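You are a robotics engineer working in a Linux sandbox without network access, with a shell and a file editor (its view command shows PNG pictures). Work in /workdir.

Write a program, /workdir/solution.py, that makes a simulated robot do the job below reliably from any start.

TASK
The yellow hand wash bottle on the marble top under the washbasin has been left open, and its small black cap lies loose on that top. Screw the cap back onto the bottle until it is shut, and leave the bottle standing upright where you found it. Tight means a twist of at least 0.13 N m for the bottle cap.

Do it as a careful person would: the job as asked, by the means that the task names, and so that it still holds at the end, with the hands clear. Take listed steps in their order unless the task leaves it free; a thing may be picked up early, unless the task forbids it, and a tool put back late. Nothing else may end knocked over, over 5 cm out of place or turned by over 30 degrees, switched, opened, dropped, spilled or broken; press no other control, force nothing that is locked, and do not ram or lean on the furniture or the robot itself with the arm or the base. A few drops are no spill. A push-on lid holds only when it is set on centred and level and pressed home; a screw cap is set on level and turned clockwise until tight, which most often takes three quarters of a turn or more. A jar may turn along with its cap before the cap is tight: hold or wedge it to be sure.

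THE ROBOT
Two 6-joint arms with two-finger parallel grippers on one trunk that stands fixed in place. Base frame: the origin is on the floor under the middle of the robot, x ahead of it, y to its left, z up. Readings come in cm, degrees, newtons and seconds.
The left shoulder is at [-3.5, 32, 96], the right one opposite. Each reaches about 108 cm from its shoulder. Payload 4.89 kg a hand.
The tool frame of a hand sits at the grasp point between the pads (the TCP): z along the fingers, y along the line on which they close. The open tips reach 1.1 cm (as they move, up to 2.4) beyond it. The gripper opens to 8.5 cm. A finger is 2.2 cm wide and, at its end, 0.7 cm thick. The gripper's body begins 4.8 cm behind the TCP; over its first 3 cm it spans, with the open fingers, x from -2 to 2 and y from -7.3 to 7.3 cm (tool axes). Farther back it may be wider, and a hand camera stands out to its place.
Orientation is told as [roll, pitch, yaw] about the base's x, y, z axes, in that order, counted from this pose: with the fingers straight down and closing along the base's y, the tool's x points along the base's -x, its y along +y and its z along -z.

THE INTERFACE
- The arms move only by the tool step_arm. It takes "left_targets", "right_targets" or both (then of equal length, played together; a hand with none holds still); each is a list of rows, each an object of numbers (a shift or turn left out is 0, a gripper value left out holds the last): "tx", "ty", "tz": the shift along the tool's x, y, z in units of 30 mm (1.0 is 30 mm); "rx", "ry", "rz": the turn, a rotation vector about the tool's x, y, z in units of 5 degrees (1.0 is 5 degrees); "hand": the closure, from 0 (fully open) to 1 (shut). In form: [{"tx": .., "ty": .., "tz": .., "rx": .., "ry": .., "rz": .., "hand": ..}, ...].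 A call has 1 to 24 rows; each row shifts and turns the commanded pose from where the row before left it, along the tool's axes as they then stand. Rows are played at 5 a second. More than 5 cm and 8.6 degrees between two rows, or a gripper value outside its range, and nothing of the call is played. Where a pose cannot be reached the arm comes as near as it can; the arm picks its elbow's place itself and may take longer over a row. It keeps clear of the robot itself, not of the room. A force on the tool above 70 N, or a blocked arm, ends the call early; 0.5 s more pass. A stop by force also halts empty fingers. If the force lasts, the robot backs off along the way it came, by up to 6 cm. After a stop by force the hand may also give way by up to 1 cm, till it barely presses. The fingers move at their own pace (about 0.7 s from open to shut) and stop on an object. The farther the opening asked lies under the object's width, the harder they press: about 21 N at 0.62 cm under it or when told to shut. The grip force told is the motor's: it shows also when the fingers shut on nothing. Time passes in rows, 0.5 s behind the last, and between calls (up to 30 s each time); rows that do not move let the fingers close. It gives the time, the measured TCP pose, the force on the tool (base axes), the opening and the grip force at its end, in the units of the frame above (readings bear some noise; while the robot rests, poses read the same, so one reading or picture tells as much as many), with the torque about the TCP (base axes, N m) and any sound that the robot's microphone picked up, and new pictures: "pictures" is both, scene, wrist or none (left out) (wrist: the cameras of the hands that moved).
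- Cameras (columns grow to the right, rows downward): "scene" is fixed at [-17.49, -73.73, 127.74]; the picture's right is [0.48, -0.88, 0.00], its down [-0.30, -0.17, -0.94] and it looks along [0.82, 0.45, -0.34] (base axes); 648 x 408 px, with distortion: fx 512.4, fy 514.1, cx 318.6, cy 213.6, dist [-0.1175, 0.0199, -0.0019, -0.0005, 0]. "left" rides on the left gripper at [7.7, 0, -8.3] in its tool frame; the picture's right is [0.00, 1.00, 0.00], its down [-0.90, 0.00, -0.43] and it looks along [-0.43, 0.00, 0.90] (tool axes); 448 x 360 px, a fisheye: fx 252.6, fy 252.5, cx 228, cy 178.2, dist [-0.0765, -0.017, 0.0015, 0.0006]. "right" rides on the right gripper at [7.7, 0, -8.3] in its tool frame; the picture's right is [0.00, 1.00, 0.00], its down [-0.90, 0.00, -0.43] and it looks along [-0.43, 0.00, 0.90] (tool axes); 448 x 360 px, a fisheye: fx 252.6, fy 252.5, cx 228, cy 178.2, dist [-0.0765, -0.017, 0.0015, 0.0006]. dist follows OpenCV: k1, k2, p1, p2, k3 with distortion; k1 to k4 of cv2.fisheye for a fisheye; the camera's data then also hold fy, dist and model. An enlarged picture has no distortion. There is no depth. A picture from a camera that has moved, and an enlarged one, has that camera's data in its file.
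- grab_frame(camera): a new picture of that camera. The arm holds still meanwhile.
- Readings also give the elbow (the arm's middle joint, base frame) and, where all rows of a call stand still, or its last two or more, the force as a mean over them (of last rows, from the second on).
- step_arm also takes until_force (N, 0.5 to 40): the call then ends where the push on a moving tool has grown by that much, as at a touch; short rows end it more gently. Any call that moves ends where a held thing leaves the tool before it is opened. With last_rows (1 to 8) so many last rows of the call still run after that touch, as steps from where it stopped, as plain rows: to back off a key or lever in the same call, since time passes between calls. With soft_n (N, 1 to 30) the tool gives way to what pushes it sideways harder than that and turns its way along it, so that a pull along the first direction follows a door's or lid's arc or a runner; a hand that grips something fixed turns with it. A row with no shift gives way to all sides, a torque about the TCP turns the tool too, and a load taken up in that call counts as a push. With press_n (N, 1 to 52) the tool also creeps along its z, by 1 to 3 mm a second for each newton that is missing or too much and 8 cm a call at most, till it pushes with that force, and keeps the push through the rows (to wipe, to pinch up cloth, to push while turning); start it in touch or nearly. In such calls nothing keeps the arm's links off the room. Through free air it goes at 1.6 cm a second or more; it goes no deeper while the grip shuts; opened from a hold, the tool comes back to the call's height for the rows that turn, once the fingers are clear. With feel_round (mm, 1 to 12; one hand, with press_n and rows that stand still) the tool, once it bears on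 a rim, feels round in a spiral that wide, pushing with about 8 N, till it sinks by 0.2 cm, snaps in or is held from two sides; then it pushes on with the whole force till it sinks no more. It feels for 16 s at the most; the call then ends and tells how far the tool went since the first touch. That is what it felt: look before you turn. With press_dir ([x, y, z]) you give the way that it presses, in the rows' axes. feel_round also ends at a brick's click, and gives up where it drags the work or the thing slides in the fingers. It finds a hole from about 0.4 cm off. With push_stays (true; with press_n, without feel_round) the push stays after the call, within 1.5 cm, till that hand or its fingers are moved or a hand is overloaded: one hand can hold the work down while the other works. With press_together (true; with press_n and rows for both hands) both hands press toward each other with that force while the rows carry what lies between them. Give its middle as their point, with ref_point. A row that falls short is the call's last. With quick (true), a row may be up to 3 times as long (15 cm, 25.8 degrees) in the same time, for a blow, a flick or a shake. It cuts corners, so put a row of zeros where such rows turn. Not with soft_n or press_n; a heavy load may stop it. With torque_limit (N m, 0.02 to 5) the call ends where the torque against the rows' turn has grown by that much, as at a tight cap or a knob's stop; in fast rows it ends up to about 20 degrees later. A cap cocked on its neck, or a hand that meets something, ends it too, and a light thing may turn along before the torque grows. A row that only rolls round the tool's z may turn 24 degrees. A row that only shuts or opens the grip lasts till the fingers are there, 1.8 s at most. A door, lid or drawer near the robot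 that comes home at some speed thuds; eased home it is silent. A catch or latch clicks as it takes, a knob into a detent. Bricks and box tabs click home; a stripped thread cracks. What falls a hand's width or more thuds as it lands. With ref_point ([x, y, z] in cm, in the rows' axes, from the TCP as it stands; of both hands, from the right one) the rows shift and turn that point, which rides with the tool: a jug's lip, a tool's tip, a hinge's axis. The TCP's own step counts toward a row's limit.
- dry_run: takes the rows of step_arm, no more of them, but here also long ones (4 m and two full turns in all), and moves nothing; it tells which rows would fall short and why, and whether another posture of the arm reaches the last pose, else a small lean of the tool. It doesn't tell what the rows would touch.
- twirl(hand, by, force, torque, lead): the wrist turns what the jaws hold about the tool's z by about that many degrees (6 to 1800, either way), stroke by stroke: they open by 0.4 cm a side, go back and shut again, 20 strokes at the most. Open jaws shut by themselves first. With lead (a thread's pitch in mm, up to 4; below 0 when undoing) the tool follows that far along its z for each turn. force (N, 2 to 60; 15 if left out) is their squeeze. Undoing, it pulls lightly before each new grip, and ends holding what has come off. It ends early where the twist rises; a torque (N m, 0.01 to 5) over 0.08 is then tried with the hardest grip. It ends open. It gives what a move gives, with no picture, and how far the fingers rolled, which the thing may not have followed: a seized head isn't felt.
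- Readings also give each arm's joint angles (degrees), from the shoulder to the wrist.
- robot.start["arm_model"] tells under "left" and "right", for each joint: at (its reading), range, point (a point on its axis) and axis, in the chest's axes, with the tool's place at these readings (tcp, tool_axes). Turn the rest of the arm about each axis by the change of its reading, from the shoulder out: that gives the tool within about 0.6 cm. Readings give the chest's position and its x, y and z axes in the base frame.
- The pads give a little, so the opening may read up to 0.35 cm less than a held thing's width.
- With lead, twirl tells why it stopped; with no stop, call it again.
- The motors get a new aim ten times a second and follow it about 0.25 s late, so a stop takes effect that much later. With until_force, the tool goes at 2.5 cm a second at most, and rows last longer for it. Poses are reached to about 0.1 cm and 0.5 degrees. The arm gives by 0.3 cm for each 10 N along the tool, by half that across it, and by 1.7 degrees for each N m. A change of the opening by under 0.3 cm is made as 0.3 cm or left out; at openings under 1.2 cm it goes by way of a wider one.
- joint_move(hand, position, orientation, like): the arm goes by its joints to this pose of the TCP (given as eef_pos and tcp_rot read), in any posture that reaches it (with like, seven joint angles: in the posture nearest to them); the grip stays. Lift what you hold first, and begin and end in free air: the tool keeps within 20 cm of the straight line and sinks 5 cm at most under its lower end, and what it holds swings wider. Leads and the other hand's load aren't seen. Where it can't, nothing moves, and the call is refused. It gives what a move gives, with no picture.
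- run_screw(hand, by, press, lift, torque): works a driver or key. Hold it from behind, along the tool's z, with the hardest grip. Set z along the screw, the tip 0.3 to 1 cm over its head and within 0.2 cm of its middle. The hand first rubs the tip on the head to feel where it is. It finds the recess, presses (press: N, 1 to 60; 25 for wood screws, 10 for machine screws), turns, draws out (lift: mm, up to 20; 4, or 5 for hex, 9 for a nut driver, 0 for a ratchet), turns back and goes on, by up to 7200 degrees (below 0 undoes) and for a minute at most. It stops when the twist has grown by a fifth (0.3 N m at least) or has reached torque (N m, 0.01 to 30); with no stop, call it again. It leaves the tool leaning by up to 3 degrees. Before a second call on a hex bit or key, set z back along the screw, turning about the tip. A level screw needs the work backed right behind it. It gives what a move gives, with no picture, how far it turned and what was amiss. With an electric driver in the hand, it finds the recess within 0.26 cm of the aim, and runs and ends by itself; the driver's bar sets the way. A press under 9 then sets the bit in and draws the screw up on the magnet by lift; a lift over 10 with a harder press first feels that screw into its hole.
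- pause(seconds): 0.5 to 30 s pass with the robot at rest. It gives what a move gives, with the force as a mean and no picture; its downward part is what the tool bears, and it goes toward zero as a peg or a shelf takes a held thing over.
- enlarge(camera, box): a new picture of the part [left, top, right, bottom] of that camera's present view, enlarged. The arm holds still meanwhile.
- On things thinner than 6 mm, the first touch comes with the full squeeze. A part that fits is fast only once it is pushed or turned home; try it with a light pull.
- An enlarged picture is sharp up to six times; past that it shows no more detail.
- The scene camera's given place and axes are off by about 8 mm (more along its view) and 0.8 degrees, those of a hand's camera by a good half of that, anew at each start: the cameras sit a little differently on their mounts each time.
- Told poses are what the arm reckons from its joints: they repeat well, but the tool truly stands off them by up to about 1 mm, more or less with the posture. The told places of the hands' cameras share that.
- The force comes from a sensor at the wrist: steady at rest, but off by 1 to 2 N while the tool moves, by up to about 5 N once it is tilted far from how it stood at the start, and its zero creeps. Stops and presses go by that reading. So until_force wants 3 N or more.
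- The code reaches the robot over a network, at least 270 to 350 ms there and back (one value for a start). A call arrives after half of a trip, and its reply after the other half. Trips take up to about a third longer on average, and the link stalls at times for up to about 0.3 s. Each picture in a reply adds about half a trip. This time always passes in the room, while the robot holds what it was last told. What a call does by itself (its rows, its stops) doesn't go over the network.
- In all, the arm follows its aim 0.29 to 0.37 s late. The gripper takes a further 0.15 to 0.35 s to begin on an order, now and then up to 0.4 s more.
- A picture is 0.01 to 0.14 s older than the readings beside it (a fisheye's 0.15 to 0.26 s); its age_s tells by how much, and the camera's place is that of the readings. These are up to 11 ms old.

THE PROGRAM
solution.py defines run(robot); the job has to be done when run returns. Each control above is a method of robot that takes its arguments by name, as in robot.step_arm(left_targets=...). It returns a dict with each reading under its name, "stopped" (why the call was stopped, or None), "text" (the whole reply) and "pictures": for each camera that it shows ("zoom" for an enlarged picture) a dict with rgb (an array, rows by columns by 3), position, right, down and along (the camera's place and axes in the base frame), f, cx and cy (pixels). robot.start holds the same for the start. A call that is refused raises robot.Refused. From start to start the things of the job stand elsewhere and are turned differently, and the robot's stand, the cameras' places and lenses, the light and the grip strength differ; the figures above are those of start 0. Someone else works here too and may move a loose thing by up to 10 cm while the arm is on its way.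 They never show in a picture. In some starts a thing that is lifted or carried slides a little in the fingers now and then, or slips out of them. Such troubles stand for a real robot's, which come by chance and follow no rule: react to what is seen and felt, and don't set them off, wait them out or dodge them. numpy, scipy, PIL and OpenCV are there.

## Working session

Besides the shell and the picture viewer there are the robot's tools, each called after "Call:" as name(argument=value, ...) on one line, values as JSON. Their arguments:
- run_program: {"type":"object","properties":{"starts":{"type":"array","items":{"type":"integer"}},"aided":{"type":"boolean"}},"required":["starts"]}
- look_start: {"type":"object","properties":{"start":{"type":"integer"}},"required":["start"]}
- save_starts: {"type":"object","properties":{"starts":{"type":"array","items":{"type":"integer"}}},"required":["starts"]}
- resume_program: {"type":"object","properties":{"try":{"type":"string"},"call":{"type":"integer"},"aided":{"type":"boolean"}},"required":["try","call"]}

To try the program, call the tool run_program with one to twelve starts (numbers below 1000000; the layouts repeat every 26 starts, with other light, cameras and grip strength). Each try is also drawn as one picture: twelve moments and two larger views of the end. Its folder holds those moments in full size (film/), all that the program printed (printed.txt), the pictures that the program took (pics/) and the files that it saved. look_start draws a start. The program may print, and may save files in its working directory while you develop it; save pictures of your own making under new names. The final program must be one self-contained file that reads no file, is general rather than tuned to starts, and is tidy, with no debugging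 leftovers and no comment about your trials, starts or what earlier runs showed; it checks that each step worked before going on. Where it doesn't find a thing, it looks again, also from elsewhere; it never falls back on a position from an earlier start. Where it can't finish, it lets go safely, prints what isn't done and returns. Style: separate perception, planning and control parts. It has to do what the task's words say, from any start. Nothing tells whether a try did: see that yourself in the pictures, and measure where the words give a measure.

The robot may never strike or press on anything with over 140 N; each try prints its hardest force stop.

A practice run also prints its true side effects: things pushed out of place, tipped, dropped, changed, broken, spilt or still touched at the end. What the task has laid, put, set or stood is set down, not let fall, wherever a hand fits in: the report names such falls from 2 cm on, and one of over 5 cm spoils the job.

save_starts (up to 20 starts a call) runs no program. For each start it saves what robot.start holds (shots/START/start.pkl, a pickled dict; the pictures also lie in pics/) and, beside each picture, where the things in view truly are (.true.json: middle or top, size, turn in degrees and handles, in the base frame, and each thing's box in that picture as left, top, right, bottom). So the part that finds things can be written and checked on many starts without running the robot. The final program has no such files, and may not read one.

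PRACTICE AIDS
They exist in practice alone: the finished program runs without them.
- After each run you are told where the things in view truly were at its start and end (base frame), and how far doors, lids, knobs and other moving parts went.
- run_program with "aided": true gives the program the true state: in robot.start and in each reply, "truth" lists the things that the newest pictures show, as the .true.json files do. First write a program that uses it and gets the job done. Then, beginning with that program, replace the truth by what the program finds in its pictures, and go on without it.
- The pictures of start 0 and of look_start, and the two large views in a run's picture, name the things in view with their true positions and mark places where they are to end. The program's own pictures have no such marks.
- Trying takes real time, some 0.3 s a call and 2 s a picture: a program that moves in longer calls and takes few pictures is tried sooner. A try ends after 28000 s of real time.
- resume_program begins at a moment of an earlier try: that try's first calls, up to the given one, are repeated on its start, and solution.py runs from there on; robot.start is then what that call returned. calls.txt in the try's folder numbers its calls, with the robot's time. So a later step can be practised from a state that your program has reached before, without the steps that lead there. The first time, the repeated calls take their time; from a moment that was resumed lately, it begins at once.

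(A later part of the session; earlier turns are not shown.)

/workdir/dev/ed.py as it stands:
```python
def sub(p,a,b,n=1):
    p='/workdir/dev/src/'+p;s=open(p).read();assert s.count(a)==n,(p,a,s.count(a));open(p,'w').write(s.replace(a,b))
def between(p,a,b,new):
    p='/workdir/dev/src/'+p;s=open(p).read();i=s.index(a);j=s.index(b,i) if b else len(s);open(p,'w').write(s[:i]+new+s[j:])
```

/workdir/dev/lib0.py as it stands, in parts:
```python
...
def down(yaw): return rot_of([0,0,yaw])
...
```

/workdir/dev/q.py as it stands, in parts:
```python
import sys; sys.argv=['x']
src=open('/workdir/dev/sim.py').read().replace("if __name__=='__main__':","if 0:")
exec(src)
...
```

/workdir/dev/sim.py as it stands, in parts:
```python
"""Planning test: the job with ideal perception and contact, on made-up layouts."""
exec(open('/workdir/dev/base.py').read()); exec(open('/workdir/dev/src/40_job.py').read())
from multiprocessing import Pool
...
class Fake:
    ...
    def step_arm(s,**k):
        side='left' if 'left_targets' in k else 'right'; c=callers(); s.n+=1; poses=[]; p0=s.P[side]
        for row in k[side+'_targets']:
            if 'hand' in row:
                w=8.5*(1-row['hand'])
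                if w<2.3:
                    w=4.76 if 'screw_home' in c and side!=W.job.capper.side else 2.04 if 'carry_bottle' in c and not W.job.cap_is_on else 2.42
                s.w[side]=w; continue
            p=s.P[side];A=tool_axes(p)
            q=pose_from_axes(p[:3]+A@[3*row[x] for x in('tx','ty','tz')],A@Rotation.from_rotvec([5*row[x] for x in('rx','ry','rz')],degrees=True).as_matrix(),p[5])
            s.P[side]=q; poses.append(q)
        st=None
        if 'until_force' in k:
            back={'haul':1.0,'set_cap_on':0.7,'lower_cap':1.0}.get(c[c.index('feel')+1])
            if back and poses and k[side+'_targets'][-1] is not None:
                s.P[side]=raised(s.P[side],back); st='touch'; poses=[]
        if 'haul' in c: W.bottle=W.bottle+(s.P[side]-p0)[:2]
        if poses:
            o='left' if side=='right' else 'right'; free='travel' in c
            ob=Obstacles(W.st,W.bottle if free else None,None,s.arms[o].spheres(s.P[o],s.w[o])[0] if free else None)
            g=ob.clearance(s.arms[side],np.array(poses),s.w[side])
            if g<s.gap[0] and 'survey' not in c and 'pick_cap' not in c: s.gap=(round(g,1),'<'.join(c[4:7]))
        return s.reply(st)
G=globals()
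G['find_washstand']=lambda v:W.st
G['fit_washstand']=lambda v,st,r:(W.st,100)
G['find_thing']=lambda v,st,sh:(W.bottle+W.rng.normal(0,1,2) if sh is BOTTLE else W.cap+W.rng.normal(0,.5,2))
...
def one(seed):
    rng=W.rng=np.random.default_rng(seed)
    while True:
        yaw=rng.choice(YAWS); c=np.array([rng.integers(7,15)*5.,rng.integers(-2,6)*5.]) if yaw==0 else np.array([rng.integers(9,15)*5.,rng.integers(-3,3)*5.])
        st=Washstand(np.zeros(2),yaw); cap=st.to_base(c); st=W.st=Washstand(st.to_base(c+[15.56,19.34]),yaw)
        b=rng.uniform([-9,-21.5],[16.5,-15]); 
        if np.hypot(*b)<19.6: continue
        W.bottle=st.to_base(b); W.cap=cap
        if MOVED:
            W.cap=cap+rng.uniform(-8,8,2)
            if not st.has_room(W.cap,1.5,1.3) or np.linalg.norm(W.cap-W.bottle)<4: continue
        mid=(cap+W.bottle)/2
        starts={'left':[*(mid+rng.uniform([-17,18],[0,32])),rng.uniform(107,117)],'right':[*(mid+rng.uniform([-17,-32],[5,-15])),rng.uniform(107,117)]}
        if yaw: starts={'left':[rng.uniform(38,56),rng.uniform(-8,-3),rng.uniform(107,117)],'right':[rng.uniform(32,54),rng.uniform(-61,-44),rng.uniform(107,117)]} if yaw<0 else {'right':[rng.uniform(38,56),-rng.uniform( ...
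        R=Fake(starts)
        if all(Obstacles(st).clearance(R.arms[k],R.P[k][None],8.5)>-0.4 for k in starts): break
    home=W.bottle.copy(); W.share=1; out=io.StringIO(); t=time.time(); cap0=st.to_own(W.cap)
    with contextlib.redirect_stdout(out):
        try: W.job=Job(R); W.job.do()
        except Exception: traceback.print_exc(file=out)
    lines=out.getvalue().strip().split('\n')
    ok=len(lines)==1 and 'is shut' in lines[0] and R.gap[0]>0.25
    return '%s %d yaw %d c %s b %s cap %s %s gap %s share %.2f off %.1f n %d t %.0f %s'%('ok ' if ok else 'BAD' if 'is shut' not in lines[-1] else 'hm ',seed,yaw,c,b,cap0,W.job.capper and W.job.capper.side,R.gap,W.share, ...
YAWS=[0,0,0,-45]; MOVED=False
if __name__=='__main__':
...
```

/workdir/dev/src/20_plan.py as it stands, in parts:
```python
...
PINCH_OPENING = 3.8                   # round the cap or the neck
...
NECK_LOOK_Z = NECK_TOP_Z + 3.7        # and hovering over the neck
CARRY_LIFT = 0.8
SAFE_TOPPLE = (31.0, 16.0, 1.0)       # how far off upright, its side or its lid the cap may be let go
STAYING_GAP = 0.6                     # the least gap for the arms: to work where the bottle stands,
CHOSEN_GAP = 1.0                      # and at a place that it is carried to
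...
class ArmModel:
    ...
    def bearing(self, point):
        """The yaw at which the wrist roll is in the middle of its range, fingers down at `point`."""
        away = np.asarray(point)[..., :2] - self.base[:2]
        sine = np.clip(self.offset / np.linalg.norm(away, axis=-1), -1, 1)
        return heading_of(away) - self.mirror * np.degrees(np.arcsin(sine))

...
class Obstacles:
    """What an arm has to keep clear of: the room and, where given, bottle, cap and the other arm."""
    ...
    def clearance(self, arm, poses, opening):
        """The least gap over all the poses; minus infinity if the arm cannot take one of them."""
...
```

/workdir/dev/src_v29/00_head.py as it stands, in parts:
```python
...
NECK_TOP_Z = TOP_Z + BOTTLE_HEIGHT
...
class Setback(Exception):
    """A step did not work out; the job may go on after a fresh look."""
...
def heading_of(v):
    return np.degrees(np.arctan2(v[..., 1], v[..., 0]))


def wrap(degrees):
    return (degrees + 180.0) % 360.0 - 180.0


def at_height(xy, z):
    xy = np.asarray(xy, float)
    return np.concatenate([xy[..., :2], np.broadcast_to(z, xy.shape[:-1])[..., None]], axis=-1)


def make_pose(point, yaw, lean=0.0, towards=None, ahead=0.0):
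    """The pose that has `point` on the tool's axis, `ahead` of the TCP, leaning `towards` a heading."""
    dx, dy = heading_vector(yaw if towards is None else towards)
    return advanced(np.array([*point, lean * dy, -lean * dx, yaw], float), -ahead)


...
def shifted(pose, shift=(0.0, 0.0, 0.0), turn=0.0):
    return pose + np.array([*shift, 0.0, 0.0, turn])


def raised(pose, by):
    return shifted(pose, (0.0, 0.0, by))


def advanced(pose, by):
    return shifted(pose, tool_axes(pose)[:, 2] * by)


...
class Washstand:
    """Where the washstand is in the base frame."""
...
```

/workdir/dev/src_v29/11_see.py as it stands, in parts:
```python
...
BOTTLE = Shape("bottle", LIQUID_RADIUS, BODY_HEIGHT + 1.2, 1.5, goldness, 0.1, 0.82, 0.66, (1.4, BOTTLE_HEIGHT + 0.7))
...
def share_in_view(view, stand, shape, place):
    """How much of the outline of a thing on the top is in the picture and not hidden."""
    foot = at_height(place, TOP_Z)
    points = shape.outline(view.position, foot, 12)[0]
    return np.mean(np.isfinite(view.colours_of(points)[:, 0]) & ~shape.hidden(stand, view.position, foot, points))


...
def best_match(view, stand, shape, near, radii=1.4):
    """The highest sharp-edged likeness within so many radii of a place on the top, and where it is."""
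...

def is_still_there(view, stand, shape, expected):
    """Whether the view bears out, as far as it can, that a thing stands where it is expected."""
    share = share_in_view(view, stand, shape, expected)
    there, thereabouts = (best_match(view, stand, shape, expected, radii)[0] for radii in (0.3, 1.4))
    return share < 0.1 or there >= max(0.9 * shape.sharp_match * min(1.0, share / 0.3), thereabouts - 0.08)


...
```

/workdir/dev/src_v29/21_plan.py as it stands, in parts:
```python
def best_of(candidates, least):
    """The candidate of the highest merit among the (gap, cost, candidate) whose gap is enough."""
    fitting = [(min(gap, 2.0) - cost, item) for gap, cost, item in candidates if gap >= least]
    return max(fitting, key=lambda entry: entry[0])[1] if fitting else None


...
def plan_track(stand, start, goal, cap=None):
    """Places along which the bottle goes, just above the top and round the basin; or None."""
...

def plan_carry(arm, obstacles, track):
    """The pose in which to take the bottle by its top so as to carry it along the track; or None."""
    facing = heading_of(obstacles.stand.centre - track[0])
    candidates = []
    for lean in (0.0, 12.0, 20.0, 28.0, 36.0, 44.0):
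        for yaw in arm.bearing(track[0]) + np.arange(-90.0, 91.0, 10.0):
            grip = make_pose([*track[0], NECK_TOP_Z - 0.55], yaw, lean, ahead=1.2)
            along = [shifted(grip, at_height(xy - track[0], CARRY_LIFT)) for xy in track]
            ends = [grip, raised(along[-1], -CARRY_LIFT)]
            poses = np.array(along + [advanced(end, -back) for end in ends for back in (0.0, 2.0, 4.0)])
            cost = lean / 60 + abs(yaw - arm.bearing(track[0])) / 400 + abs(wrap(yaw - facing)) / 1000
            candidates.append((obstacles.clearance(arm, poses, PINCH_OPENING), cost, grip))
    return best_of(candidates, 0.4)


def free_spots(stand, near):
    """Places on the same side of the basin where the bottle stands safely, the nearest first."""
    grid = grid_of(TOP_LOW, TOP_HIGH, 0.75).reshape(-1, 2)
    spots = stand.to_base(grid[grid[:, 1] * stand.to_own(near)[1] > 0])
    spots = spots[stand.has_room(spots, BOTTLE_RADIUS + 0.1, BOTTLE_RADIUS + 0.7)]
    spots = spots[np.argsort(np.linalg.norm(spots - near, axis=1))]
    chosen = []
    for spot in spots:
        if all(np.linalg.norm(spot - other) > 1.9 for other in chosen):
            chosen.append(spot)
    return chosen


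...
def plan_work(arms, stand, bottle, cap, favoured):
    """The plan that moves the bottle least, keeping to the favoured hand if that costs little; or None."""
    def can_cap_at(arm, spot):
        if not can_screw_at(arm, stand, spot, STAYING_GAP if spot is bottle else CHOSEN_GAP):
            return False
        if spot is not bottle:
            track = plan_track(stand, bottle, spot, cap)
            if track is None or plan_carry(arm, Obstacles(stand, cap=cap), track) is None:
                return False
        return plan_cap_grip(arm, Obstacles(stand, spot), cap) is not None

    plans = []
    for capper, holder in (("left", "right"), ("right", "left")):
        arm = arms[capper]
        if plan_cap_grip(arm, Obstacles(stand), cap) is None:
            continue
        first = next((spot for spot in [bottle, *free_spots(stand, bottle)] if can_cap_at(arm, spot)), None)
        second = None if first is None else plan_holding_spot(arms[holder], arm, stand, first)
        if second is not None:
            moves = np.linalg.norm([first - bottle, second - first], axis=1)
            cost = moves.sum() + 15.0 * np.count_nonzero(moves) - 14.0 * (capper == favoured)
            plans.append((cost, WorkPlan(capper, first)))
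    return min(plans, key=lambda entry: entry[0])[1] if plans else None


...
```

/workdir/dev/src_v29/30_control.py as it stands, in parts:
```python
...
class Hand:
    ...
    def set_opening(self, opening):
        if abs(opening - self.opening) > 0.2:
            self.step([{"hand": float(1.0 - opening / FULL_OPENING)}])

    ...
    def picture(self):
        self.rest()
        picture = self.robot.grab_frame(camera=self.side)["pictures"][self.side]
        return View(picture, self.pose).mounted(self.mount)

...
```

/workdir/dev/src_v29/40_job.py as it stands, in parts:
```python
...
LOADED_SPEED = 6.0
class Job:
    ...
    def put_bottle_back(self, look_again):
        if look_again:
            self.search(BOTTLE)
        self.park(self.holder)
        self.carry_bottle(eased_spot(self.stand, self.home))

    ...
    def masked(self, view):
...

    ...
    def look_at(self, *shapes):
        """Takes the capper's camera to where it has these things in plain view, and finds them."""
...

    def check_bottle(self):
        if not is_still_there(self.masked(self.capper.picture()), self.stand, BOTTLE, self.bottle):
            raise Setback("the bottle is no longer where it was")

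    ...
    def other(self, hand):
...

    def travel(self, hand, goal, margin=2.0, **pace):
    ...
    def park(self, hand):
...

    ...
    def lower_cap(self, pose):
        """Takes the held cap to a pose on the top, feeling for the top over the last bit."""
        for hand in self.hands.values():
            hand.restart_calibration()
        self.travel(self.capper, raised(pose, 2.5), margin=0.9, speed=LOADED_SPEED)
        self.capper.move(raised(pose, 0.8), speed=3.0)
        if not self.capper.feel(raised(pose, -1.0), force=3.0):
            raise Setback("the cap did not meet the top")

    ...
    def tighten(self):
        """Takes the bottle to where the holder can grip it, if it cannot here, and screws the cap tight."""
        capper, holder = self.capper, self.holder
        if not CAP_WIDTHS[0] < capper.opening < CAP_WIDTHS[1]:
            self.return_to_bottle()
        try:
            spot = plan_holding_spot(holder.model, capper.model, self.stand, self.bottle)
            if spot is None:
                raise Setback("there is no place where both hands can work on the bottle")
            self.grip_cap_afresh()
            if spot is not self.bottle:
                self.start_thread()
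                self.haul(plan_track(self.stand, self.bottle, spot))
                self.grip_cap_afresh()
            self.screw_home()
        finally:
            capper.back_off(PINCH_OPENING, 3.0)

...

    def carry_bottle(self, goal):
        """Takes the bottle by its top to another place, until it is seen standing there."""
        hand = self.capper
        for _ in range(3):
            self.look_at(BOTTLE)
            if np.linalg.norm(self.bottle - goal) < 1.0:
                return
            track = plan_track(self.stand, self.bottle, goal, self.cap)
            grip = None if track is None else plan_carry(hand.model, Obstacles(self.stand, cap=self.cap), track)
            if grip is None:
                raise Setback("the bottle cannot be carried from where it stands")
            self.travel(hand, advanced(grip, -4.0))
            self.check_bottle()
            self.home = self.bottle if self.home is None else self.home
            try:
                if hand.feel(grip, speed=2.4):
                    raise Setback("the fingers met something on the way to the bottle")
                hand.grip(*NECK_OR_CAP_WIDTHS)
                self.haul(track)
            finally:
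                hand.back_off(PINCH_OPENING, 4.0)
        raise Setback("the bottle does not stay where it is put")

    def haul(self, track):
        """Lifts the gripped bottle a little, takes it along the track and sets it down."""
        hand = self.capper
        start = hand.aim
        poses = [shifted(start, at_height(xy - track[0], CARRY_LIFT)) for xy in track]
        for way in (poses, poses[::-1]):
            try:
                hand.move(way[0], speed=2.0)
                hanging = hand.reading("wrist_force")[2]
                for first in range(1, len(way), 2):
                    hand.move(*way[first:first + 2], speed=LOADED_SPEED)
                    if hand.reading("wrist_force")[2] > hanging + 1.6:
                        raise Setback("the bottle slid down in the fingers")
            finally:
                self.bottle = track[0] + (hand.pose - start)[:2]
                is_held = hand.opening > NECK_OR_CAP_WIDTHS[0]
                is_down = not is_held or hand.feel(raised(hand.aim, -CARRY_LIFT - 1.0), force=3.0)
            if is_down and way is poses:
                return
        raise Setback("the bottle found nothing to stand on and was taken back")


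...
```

```bash
cd /workdir; cp -r dev/src dev/src_v30; cat > /tmp/e.py <<'E'
exec(open('/workdir/dev/ed.py').read())
sub('20_plan.py','''CARRY_LIFT = 0.8
''','''CARRY_LIFT = 0.8
CARRY_LEANS = ((0.0, 12.0, 20.0, 28.0, 36.0), (44.0,), (52.0,))      # easy, steep and the last resort
''')
between('21_plan.py','def plan_carry(','def free_spots(','''def carrying_grips(arm, obstacles, track, leans):
    """The (gap, cost, pose) of the ways to take the bottle by its top so as to carry it along the track."""
    facing = heading_of(obstacles.stand.centre - track[0])
    for lean in leans:
        for yaw in arm.bearing(track[0]) + np.arange(-90.0, 91.0, 10.0):
            grip = make_pose([*track[0], NECK_TOP_Z - 0.55], yaw, lean, ahead=1.2)
            along = [shifted(grip, at_height(xy - track[0], CARRY_LIFT)) for xy in track]
            ends = [grip, raised(along[-1], -CARRY_LIFT)]
            poses = np.array(along + [advanced(end, -back) for end in ends for back in (0.0, 2.0, 4.0)])
            cost = lean / 60 + abs(yaw - arm.bearing(track[0])) / 400 + abs(wrap(yaw - facing)) / 1000
            yield obstacles.clearance(arm, poses, PINCH_OPENING), cost, grip


def plan_carry(arms, stand, bottle, goal, cap, lean_grades=CARRY_LEANS):
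    """The side of the first arm that can carry the bottle with the easiest lean, its grip and the track; or None."""
    track = plan_track(stand, bottle, goal, cap)
    for leans in () if track is None else lean_grades:
        for side, arm in arms.items():
            grip = best_of(carrying_grips(arm, Obstacles(stand, cap=cap), track, leans), 0.4)
            if grip is not None:
                return side, grip, track
    return None


''')
sub('21_plan.py','''    """The plan that moves the bottle least, keeping to the favoured hand if that costs little; or None."""
''','''    """The plan that moves the bottle least, keeping to the favoured hand if that costs little; or None.

    It does without the steepest lean, so that there is reach to spare for putting the bottle back.
    """
''')
sub('21_plan.py','''        if spot is not bottle:
            track = plan_track(stand, bottle, spot, cap)
            if track is None or plan_carry(arm, Obstacles(stand, cap=cap), track) is None:
                return False
''','''        if spot is not bottle and plan_carry(arms, stand, bottle, spot, cap, CARRY_LEANS[:-1]) is None:
            return False
''')
sub('11_see.py','''def is_still_there(view, stand, shape, expected):
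    """Whether the view bears out, as far as it can, that a thing stands where it is expected."""
    share = share_in_view(view, stand, shape, expected)
    there, thereabouts = (best_match(view, stand, shape, expected, radii)[0] for radii in (0.3, 1.4))
''','''def is_still_there(view, stand, shape, expected, leeway):
    """Whether the view bears out, as far as it can, that a thing stands within `leeway` radii of a place."""
    share = share_in_view(view, stand, shape, expected)
    there, thereabouts = (best_match(view, stand, shape, expected, radii)[0] for radii in (leeway, 1.4))
''')
sub('40_job.py','''        self.park(self.holder)
        self.carry_bottle(eased_spot''','''        self.carry_bottle(eased_spot''')
sub('40_job.py','''    def check_bottle(self):
        if not is_still_there(self.masked(self.capper.picture()), self.stand, BOTTLE, self.bottle):
''','''    def check_bottle(self, hand):
        """Looks once more before the hand closes in, allowing for a camera that has not been calibrated."""
        leeway = 0.3 if hand is self.capper else 0.5
        if not is_still_there(self.masked(hand.picture()), self.stand, BOTTLE, self.bottle, leeway):
''')
sub('40_job.py','''speed=LOADED_SPEED)
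        self.check_bottle()
''','''speed=LOADED_SPEED)
        self.check_bottle(hand)
''')
sub('40_job.py','self.haul(plan_track(self.stand, self.bottle, spot))','self.haul(capper, plan_track(self.stand, self.bottle, spot))')
between('40_job.py','    def carry_bottle(self, goal):','            self.home = self.bottle if self.home is None','''    def carry_bottle(self, goal):
        """Takes the bottle by its top to another place, until it is seen standing there."""
        arms = {hand.side: hand.model for hand in (self.capper, self.holder)}
        for _ in range(3):
            self.park(self.holder)
            self.look_at(BOTTLE)
            if np.linalg.norm(self.bottle - goal) < 1.0:
                return
            carry = plan_carry(arms, self.stand, self.bottle, goal, self.cap)
            if carry is None:
                raise Setback("the bottle cannot be carried from where it stands")
            side, grip, track = carry
            hand = self.hands[side]
            self.park(self.other(hand))
            hand.set_opening(PINCH_OPENING)
            self.travel(hand, advanced(grip, -4.0))
            self.check_bottle(hand)
''')
sub('40_job.py','self.haul(track)','self.haul(hand, track)')
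sub('40_job.py','''    def haul(self, track):
        """Lifts the gripped bottle a little, takes it along the track and sets it down."""
        hand = self.capper
''','''    def haul(self, hand, track):
        """Lifts the gripped bottle a little, takes it along the track and sets it down."""
''')
E
python /tmp/e.py; awk 'length>120' dev/src/*.py; grep -n "plan_carry\|plan_track" dev/src/*.py dev/*.py | grep -v final_v
python - <<'E'
s=open('/workdir/dev/sim.py').read()
s=s.replace("G['find_washstand']=lambda v:W.st\nG['fit_washstand']=lambda v,st,r:(W.st,100)",
"G['find_washstand']=lambda v:Washstand(W.st.centre+W.rng.normal(0,.5*NOISE,2),W.st.yaw+W.rng.normal(0,1*NOISE))\nG['fit_washstand']=lambda v,st,r:(Washstand(W.st.centre+W.rng.normal(0,.15*NOISE,2),W.st.yaw+W.rng.normal(0,.4*NOISE)),100)")
s=s.replace("YAWS=[0,0,0,-45]; MOVED=False","YAWS=[0,0,0,-45]; MOVED=False; NOISE=1")
s=s.replace("if 'haul' in c: W.bottle=","if 'haul' in c: W.car.add(side[0]+str(round(np.hypot(*p0[3:5]))))\n        if 'haul' in c: W.bottle=")
s=s.replace("W.share=1; out","W.share=1; W.car=set(); out").replace("W.job.capper and W.job.capper.side,","(W.job.capper and W.job.capper.side,*W.car),")
s=s.replace("R.gap[0]>0.25","R.gap[0]>0.15")
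open('/workdir/dev/sim.py','w').write(s)
E
nproc; timeout 570 python dev/sim.py 0 80 2>&1 | cut -c1-260
```

```text
dev/src/21_plan.py:107:def plan_track(stand, start, goal, cap=None):
dev/src/21_plan.py:129:def plan_carry(arms, stand, bottle, goal, cap, lean_grades=CARRY_LEANS):
dev/src/21_plan.py:131:    track = plan_track(stand, bottle, goal, cap)
dev/src/21_plan.py:177:        if spot is not bottle and plan_carry(arms, stand, bottle, spot, cap, CARRY_LEANS[:-1]) is None:
dev/src/40_job.py:397:                self.haul(capper, plan_track(self.stand, self.bottle, spot))
dev/src/40_job.py:484:            carry = plan_carry(arms, self.stand, self.bottle, goal, self.cap)
dev/tplan.py:14:        back=plan_carry(A,Obstacles(st),plan_track(st,p.holding_spot,eased_spot(st,b)))
2
ok  0 yaw -45 c [60.  0.] b [ -8.  -21.4] cap [-15.6 -19.3] ('right',) gap (0.7, 'travel<sight_cap<calibrate') share 0.88 off 0.0 n 45 t 5 
ok  1 yaw 0 c [ 45. -10.] b [ -5.6 -18.9] cap [-15.6 -19.3] ('left',) gap (0.7, 'travel<set_cap_on<fetch_and_set_cap') share 0.83 off 0.0 n 60 t 8 
ok  2 yaw -45 c [ 70. -10.] b [  8.7 -20.8] cap [-15.6 -19.3] ('right', 'r20', 'r0', 'r12') gap (0.7, 'travel<set_cap_on<fetch_and_set_cap') share 0.54 off 0.2 n 91 t 10 
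ok  3 yaw -45 c [50. 10.] b [ 15.8 -19.6] cap [-15.6 -19.3] ('left', 'r20') gap (0.7, 'travel<set_cap_on<fetch_and_set_cap') share 0.88 off 0.2 n 96 t 30 
ok  4 yaw 0 c [60.  5.] b [  8.  -20.6] cap [-15.6 -19.3] ('left', 'l20') gap (0.7, 'travel<set_cap_on<fetch_and_set_cap') share 0.88 off 0.3 n 77 t 12 
ok  5 yaw 0 c [ 65. -10.] b [  4.1 -19.6] cap [-15.6 -19.3] ('left', 'l28') gap (0.8, 'travel<set_cap_on<fetch_and_set_cap') share 0.83 off 0.7 n 75 t 11 
ok  6 yaw -45 c [50.  5.] b [ -5.9 -21.2] cap [-15.6 -19.3] ('right', 'r0') gap (0.7, 'travel<set_cap_on<fetch_and_set_cap') share 0.88 off 0.1 n 67 t 9 
ok  7 yaw -45 c [60.  5.] b [ 10.8 -20. ] cap [-15.6 -19.3] ('right', 'r20', 'r0') gap (0.7, 'travel<set_cap_on<fetch_and_set_cap') share 0.65 off 0.2 n 91 t 12 
ok  8 yaw 0 c [ 45. -10.] b [  3.2 -19.9] cap [-15.6 -19.3] ('left', 'l28') gap (0.7, 'travel<sight_cap<calibrate') share 0.85 off 0.2 n 76 t 13 
ok  9 yaw 0 c [60. 15.] b [ 14.3 -15.9] cap [-15.6 -19.3] ('left', 'l36', 'l28') gap (0.4, 'travel<park<carry_bottle') share 0.88 off 0.2 n 78 t 14 
ok  10 yaw -45 c [ 70. -10.] b [ 12.1 -20.5] cap [-15.6 -19.3] ('right', 'r20', 'r0') gap (0.7, 'travel<set_cap_on<fetch_and_set_cap') share 0.88 off 0.4 n 94 t 10 
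ok  11 yaw 0 c [40. 20.] b [  6.3 -21.3] cap [-15.6 -19.3] ('left', 'l0', 'l12') gap (0.7, 'travel<set_cap_on<fetch_and_set_cap') share 0.88 off 0.2 n 91 t 13 
ok  12 yaw 0 c [45. 25.] b [ -4.2 -20.3] cap [-15.6 -19.3] ('left', 'l0') gap (0.8, 'travel<set_cap_on<fetch_and_set_cap') share 0.85 off 0.1 n 66 t 8 
ok  13 yaw -45 c [70.  5.] b [ 11.7 -19.8] cap [-15.6 -19.3] ('right', 'r20', 'r28', 'r0') gap (0.7, 'travel<set_cap_on<fetch_and_set_cap') share 0.88 off 0.1 n 90 t 9 
ok  14 yaw 0 c [ 40. -10.] b [ 14.6 -16.6] cap [-15.6 -19.3] ('left', 'r28') gap (0.8, 'travel<set_cap_on<fetch_and_set_cap') share 0.88 off 0.1 n 92 t 17 
ok  15 yaw -45 c [65.  5.] b [ -0.2 -21.2] cap [-15.6 -19.3] ('right', 'r0') gap (0.7, 'travel<set_cap_on<fetch_and_set_cap') share 0.88 off 0.2 n 74 t 7 
ok  16 yaw 0 c [55. 20.] b [ -6.6 -19.2] cap [-15.6 -19.3] ('left',) gap (0.5, 'travel<sight_cap<calibrate') share 0.88 off 0.0 n 47 t 7 
ok  17 yaw 0 c [ 65. -10.] b [  5.2 -19.1] cap [-15.6 -19.3] ('left', 'l28') gap (0.7, 'travel<sight_cap<calibrate') share 0.48 off 0.8 n 75 t 10 
hm  18 yaw -45 c [ 55. -10.] b [ -1.8 -21. ] cap [-15.6 -19.3] ('right', 'r0') gap (0.4, 'shift_cap<_shift<right_cap') share 0.00 off 0.2 n 96 t 22 ['Setback: no way was found to bring cap and bottle together.', 'The bottle is shut and stands at its place.']
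ok  19 yaw 0 c [50.  0.] b [ -2.  -21.1] cap [-15.6 -19.3] ('left',) gap (0.7, 'travel<set_cap_on<fetch_and_set_cap') share 0.88 off 0.0 n 49 t 8 
ok  20 yaw 0 c [40.  5.] b [ -7.2 -20.9] cap [-15.6 -19.3] ('left',) gap (0.7, 'travel<set_cap_on<fetch_and_set_cap') share 0.88 off 0.0 n 47 t 8 
ok  21 yaw 0 c [65.  5.] b [  9.1 -20.9] cap [-15.6 -19.3] ('left', 'l36', 'l28') gap (0.7, 'travel<set_cap_on<fetch_and_set_cap') share 0.88 off 0.1 n 78 t 11 
ok  22 yaw 0 c [35.  5.] b [ 16.2 -16. ] cap [-15.6 -19.3] ('left', 'r20') gap (0.7, 'travel<set_cap_on<fetch_and_set_cap') share 0.88 off 0.1 n 92 t 18 
ok  23 yaw 0 c [60.  5.] b [ -5.7 -20.8] cap [-15.6 -19.3] ('left',) gap (0.8, 'travel<set_cap_on<fetch_and_set_cap') share 0.88 off 0.0 n 48 t 8 
ok  24 yaw 0 c [60.  0.] b [  0.6 -20.4] cap [-15.6 -19.3] ('left',) gap (0.7, 'travel<set_cap_on<fetch_and_set_cap') share 0.88 off 0.0 n 50 t 9 
ok  25 yaw 0 c [45. 15.] b [  6.4 -21. ] cap [-15.6 -19.3] ('left', 'l20') gap (0.5, 'screw_home<tighten<close_bottle') share 0.88 off 0.1 n 71 t 13 
ok  26 yaw 0 c [65.  0.] b [ 15.5 -18.1] cap [-15.6 -19.3] ('left', 'r28') gap (0.7, 'travel<set_cap_on<fetch_and_set_cap') share 0.88 off 0.3 n 88 t 12 
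ok  27 yaw 0 c [60. -5.] b [ -5.9 -19.4] cap [-15.6 -19.3] ('left',) gap (0.8, 'travel<set_cap_on<fetch_and_set_cap') share 0.88 off 0.0 n 46 t 7 
ok  28 yaw 0 c [65. -5.] b [ 10.5 -21.3] cap [-15.6 -19.3] ('left', 'l36') gap (0.7, 'travel<set_cap_on<fetch_and_set_cap') share 0.88 off 0.2 n 79 t 12 
ok  29 yaw 0 c [70.  0.] b [  6.6 -20. ] cap [-15.6 -19.3] ('left', 'l28') gap (0.8, 'travel<set_cap_on<fetch_and_set_cap') share 0.88 off 0.2 n 78 t 11 
ok  30 yaw 0 c [40. 20.] b [ 13.1 -19.4] cap [-15.6 -19.3] ('left', 'l0', 'l28') gap (0.7, 'travel<set_cap_on<fetch_and_set_cap') share 0.88 off 0.1 n 98 t 13 
ok  31 yaw 0 c [70.  5.] b [  8.2 -18.4] cap [-15.6 -19.3] ('left', 'l28') gap (0.7, 'travel<set_cap_on<fetch_and_set_cap') share 0.88 off 0.5 n 77 t 10 
hm  32 yaw 0 c [60. 15.] b [ 15.8 -15.2] cap [-15.6 -19.3] ('left', 'l36') gap (0.1, 'travel<park<carry_bottle') share 0.88 off 0.2 n 83 t 14 ['The bottle is shut and stands at its place.']
ok  33 yaw -45 c [55. -5.] b [ 14.2 -19.8] cap [-15.6 -19.3] ('right', 'r28', 'r0') gap (0.7, 'travel<set_cap_on<fetch_and_set_cap') share 0.58 off 0.1 n 96 t 11 
ok  34 yaw 0 c [35.  0.] b [  9.4 -21.4] cap [-15.6 -19.3] ('left', 'l20') gap (0.7, 'travel<set_cap_on<fetch_and_set_cap') share 0.88 off 0.1 n 80 t 16 
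hm  35 yaw 0 c [45. 20.] b [ 14.8 -15.3] cap [-15.6 -19.3] ('left', 'l0', 'l28') gap (-0.0, 'back_off<screw_home<tighten') share 0.88 off 0.2 n 92 t 12 ['The bottle is shut and stands at its place.']
ok  36 yaw 0 c [40.  5.] b [ 13.8 -18.9] cap [-15.6 -19.3] ('left', 'l36', 'l28') gap (0.7, 'travel<set_cap_on<fetch_and_set_cap') share 0.88 off 0.1 n 80 t 16 
ok  37 yaw 0 c [60. 15.] b [ -2.8 -20.7] cap [-15.6 -19.3] ('left',) gap (0.7, 'travel<set_cap_on<fetch_and_set_cap') share 0.88 off 0.0 n 49 t 9 
ok  38 yaw 0 c [50.  0.] b [  9.4 -17.4] cap [-15.6 -19.3] ('left', 'l36') gap (0.7, 'travel<set_cap_on<fetch_and_set_cap') share 0.88 off 0.5 n 80 t 15 
ok  39 yaw -45 c [ 60. -10.] b [ -5.5 -19.5] cap [-15.6 -19.3] ('right', 'r0') gap (0.8, 'travel<set_cap_on<fetch_and_set_cap') share 0.88 off 0.1 n 70 t 9 
hm  40 yaw 0 c [ 60. -10.] b [ 15.  -21.1] cap [-15.6 -19.3] ('left', 'r20') gap (-inf, 'back_off<tighten<close_bottle') share 0.88 off 0.1 n 87 t 16 ['The bottle is shut and stands at its place.']
ok  41 yaw 0 c [55. 15.] b [ 14.7 -21.1] cap [-15.6 -19.3] ('left', 'l28', 'l20') gap (0.7, 'back_off<screw_home<tighten') share 0.88 off 0.2 n 79 t 13 
ok  42 yaw 0 c [65. 15.] b [ 12.9 -17. ] cap [-15.6 -19.3] ('left', 'l28') gap (0.7, 'travel<set_cap_on<fetch_and_set_cap') share 0.65 off 0.0 n 82 t 12 
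ok  43 yaw 0 c [50. 25.] b [ -1.9 -19.7] cap [-15.6 -19.3] ('left', 'l0') gap (0.7, 'travel<set_cap_on<fetch_and_set_cap') share 0.79 off 1.1 n 71 t 11 
ok  44 yaw 0 c [55. -5.] b [ 12.9 -20.4] cap [-15.6 -19.3] ('left', 'l28') gap (0.7, 'travel<set_cap_on<fetch_and_set_cap') share 0.88 off 0.1 n 85 t 14 
ok  45 yaw 0 c [55. 10.] b [ 10.9 -16.3] cap [-15.6 -19.3] ('left', 'l28') gap (0.7, 'travel<set_cap_on<fetch_and_set_cap') share 0.27 off 0.8 n 80 t 14 
ok  46 yaw 0 c [55.  5.] b [ 11.3 -21.1] cap [-15.6 -19.3] ('left', 'l20') gap (0.7, 'travel<set_cap_on<fetch_and_set_cap') share 0.88 off 0.1 n 82 t 14 
ok  47 yaw 0 c [60. 10.] b [  2.9 -20.8] cap [-15.6 -19.3] ('left',) gap (0.7, 'travel<set_cap_on<fetch_and_set_cap') share 0.88 off 0.0 n 51 t 12 
ok  48 yaw 0 c [70. 15.] b [ 13.  -17.7] cap [-15.6 -19.3] ('left', 'l0', 'l36', 'l28') gap (0.7, 'screw_home<tighten<close_bottle') share 0.88 off 0.2 n 92 t 12 
ok  49 yaw 0 c [70.  0.] b [ -8.5 -20.6] cap [-15.6 -19.3] ('left',) gap (0.7, 'travel<sight_cap<fetch_and_set_cap') share 0.88 off 0.0 n 43 t 6 
ok  50 yaw -45 c [ 65. -10.] b [  7.5 -21.1] cap [-15.6 -19.3] ('right', 'r20', 'r0', 'r12') gap (0.7, 'travel<set_cap_on<fetch_and_set_cap') share 0.88 off 0.2 n 89 t 10 
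ok  51 yaw 0 c [40. 25.] b [ 11.2 -20.5] cap [-15.6 -19.3] ('left', 'l0', 'l20') gap (0.7, 'travel<set_cap_on<fetch_and_set_cap') share 0.88 off 0.0 n 94 t 13 
ok  52 yaw -45 c [ 60. -10.] b [  4.2 -21.5] cap [-15.6 -19.3] ('right', 'r0', 'r12') gap (0.7, 'travel<set_cap_on<fetch_and_set_cap') share 0.48 off 0.2 n 79 t 9 
hm  53 yaw 0 c [60. 15.] b [ 10.6 -19.6] cap [-15.6 -19.3] ('left', 'l20') gap (0.1, 'travel<park<carry_bottle') share 0.88 off 0.3 n 78 t 14 ['The bottle is shut and stands at its place.']
ok  54 yaw 0 c [60.  5.] b [ -6.2 -21.3] cap [-15.6 -19.3] ('left',) gap (0.7, 'travel<set_cap_on<fetch_and_set_cap') share 0.85 off 0.0 n 48 t 6 
ok  55 yaw -45 c [65.  5.] b [ -3.4 -20. ] cap [-15.6 -19.3] ('right', 'r0') gap (0.7, 'travel<set_cap_on<fetch_and_set_cap') share 0.88 off 0.2 n 71 t 6 
ok  56 yaw 0 c [60.  5.] b [ 16.  -16.8] cap [-15.6 -19.3] ('left', 'l36') gap (0.5, 'carry_bottle<put_cap_on<close_bottle') share 0.88 off 0.1 n 81 t 13 
ok  57 yaw 0 c [60. 20.] b [ 12.5 -19.3] cap [-15.6 -19.3] ('left', 'l0', 'l28') gap (0.7, 'travel<set_cap_on<fetch_and_set_cap') share 0.88 off 0.2 n 88 t 15 
ok  58 yaw 0 c [45. 10.] b [ -2.8 -20.1] cap [-15.6 -19.3] ('left',) gap (0.8, 'travel<set_cap_on<fetch_and_set_cap') share 0.88 off 0.0 n 48 t 11 
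ok  59 yaw -45 c [60.  5.] b [ -6. -19.] cap [-15.6 -19.3] ('right', 'r0') gap (0.8, 'travel<set_cap_on<fetch_and_set_cap') share 0.85 off 0.1 n 67 t 8 
ok  60 yaw 0 c [ 55. -10.] b [  4.4 -20.1] cap [-15.6 -19.3] ('left', 'l28') gap (0.5, 'travel<sight_cap<calibrate') share 0.54 off 0.2 n 76 t 14 
BAD 61 yaw -45 c [50. -5.] b [ 16.4 -15. ] cap [-15.6 -19.3] ('right',) gap (0.4, 'shift_cap<_shift<right_cap') share 0.10 off 0.0 n 88 t 75 ['Setback: no way was found to bring cap and bottle together.', 'Setback: the bottle is no longer where it was.', 'Not 
ok  62 yaw 0 c [55. 10.] b [ 10.9 -19.6] cap [-15.6 -19.3] ('left', 'l28', 'l20') gap (0.7, 'travel<set_cap_on<fetch_and_set_cap') share 0.88 off 0.3 n 82 t 16 
ok  63 yaw 0 c [50. 15.] b [ 13.2 -20.6] cap [-15.6 -19.3] ('left', 'l36', 'l28') gap (0.6, 'screw_home<tighten<close_bottle') share 0.88 off 0.2 n 81 t 17 
ok  64 yaw 0 c [70. 20.] b [ -7.3 -19.4] cap [-15.6 -19.3] ('left',) gap (0.5, 'travel<sight_cap<calibrate') share 0.88 off 0.0 n 47 t 7 
ok  65 yaw 0 c [35. 10.] b [  0.6 -20. ] cap [-15.6 -19.3] ('left',) gap (0.7, 'travel<set_cap_on<fetch_and_set_cap') share 0.88 off 0.0 n 51 t 8 
ok  66 yaw 0 c [65.  5.] b [ 12.6 -20.8] cap [-15.6 -19.3] ('left', 'l28') gap (0.7, 'travel<set_cap_on<fetch_and_set_cap') share 0.88 off 0.1 n 80 t 12 
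ok  67 yaw -45 c [55.  0.] b [  4.1 -19.6] cap [-15.6 -19.3] ('right', 'r0', 'r12') gap (0.7, 'travel<set_cap_on<fetch_and_set_cap') share 0.50 off 0.4 n 76 t 11 
ok  68 yaw -45 c [70. 10.] b [  8.7 -20.7] cap [-15.6 -19.3] ('right', 'r20', 'r0', 'r12') gap (0.7, 'travel<set_cap_on<fetch_and_set_cap') share 0.58 off 0.2 n 89 t 10 
ok  69 yaw 0 c [55. 15.] b [ 13.1 -16.7] cap [-15.6 -19.3] ('left', 'l28') gap (0.7, 'travel<set_cap_on<fetch_and_set_cap') share 0.65 off 0.1 n 81 t 14 
ok  70 yaw 0 c [65. 15.] b [  2.7 -20.2] cap [-15.6 -19.3] ('left', 'l0') gap (0.7, 'travel<set_cap_on<fetch_and_set_cap') share 0.88 off 0.1 n 71 t 12 
BAD 71 yaw -45 c [50. -5.] b [ 10.4 -17.4] cap [-15.6 -19.3] ('right',) gap (0.4, 'shift_cap<_shift<right_cap') share 0.12 off 0.0 n 60 t 70 ['Setback: no way was found to bring cap and bottle together.', 'Setback: the bottle is no longer where it was.', 'Not 
ok  72 yaw -45 c [70.  0.] b [ -3.1 -20.8] cap [-15.6 -19.3] ('right', 'r0') gap (0.7, 'travel<set_cap_on<fetch_and_set_cap') share 0.88 off 0.1 n 71 t 6 
ok  73 yaw -45 c [ 60. -10.] b [ 11.6 -20.8] cap [-15.6 -19.3] ('right', 'r20', 'r0') gap (0.7, 'travel<set_cap_on<fetch_and_set_cap') share 0.58 off 0.4 n 95 t 13 
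ok  74 yaw 0 c [35. 10.] b [  4.4 -21.5] cap [-15.6 -19.3] ('left', 'l12') gap (0.7, 'travel<set_cap_on<fetch_and_set_cap') share 0.88 off 0.2 n 74 t 14 
ok  75 yaw -45 c [70.  5.] b [ -8.7 -18.8] cap [-15.6 -19.3] ('right', 'r0') gap (0.6, 'travel<sight_cap<fetch_and_set_cap') share 0.88 off 0.1 n 63 t 5 
ok  76 yaw 0 c [70. 25.] b [ -0.1 -20.3] cap [-15.6 -19.3] ('left', 'l0') gap (0.7, 'travel<set_cap_on<fetch_and_set_cap') share 0.88 off 0.4 n 69 t 8 
ok  77 yaw 0 c [40. -5.] b [ 13.4 -20.4] cap [-15.6 -19.3] ('left', 'l36') gap (0.7, 'travel<set_cap_on<fetch_and_set_cap') share 0.88 off 0.1 n 82 t 15 
ok  78 yaw 0 c [35.  5.] b [  7.  -18.4] cap [-15.6 -19.3] ('left', 'l28') gap (0.6, 'travel<sight_cap<calibrate') share 0.54 off 0.6 n 77 t 14 
ok  79 yaw 0 c [70. 25.] b [ 14.5 -21.3] cap [-15.6 -19.3] ('left', 'l0', 'l28') gap (0.7, 'travel<set_cap_on<fetch_and_set_cap') share 0.88 off 0.4 n 90 t 10 
```

Call:
save_starts(starts=[14,15,16,17,18,19,20,21,22,23,24,25])

```text
shots/14: start.pkl, pics/000_scene.true.json, pics/000_right.true.json, pics/000_left.true.json
shots/15: start.pkl, pics/000_scene.true.json, pics/000_right.true.json, pics/000_left.true.json
shots/16: start.pkl, pics/000_scene.true.json, pics/000_right.true.json, pics/000_left.true.json
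shots/17: start.pkl, pics/000_scene.true.json, pics/000_right.true.json, pics/000_left.true.json
shots/18: start.pkl, pics/000_scene.true.json, pics/000_right.true.json, pics/000_left.true.json
shots/19: start.pkl, pics/000_scene.true.json, pics/000_right.true.json, pics/000_left.true.json
shots/20: start.pkl, pics/000_scene.true.json, pics/000_right.true.json, pics/000_left.true.json
shots/21: start.pkl, pics/000_scene.true.json, pics/000_right.true.json, pics/000_left.true.json
shots/22: start.pkl, pics/000_scene.true.json, pics/000_right.true.json, pics/000_left.true.json
shots/23: start.pkl, pics/000_scene.true.json, pics/000_right.true.json, pics/000_left.true.json
shots/24: start.pkl, pics/000_scene.true.json, pics/000_right.true.json, pics/000_left.true.json
shots/25: start.pkl, pics/000_scene.true.json, pics/000_right.true.json, pics/000_left.true.json
```

```bash
cd /workdir; cat dev/cam.py; ls shots | sort -n | tr '\n' ' '
```

```text
import pickle, json, numpy as np, cv2
def load(s):
    return pickle.load(open(f'/workdir/shots/{s}/start.pkl','rb'))
def truth(s):
    out={}
    for c in ['scene','left','right']:
        for x in json.load(open(f'/workdir/shots/{s}/pics/000_{c}.true.json'))['things']:
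            out[x['name']]=x
    return out
def room(s):
    t=truth(s)
    if 'bottle cap' in t:
        c=np.array(t['bottle cap']['centre']); a=np.radians(t['bottle cap']['yaw'])
    else:
        c=np.array(t['tap lever']['centre'])-[31,27.3,0]; a=0
    R=np.array([[np.cos(a),-np.sin(a),0],[np.sin(a),np.cos(a),0],[0,0,1]])
    return R,np.array([c[0],c[1],0])
def project(p,P):
    P=np.atleast_2d(P)-p['position']
    x,y,z=P@p['right'],P@p['down'],P@p['along']
    f=p['f'];fy=p.get('fy',f);m=p.get('model')
    if m=='fisheye':
        r=np.hypot(x,y);th=np.arctan2(r,z);k=p['dist']
        d=th*(1+k[0]*th**2+k[1]*th**4+k[2]*th**6+k[3]*th**8)/np.maximum(r,1e-9)
        u,v=x*d,y*d
    else:
        u,v=x/z,y/z
        if m=='radial':
            k1,k2,p1,p2,k3=p['dist'];r2=u*u+v*v;s=1+k1*r2+k2*r2**2+k3*r2**3
            u,v=u*s+2*p1*u*v+p2*(r2+2*u*u),v*s+p1*(r2+2*v*v)+2*p2*u*v
    return np.stack([p['cx']+f*u,p['cy']+fy*v],-1)
def ray(p,uv):
    uv=np.atleast_2d(np.array(uv,float));f=p['f'];fy=p.get('fy',f);m=p.get('model')
    K=np.array([[f,0,p['cx']],[0,fy,p['cy']],[0,0,1]])
    if m=='fisheye': n=cv2.fisheye.undistortPoints(uv[:,None],K,np.array(p['dist']))[:,0]
    elif m=='radial': n=cv2.undistortPoints(uv[:,None],K,np.array(p['dist']))[:,0]
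    else: n=(uv-[p['cx'],p['cy']])/[f,fy]
    d=n[:,:1]*p['right']+n[:,1:]*p['down']+p['along']
    return d/np.linalg.norm(d,axis=1,keepdims=True)
0 1 2 3 4 5 6 7 8 9 10 11 12 13 14 15 16 17 18 19 20 21 22 23 24 25 26 27 28 29 30 31 32 33 34 35 36 37 38 39 52 53 54 55 56 57 58 59 60 61 62 63 64 65 78 79 80 81 82 83 84 85 86 87 88 89 
```

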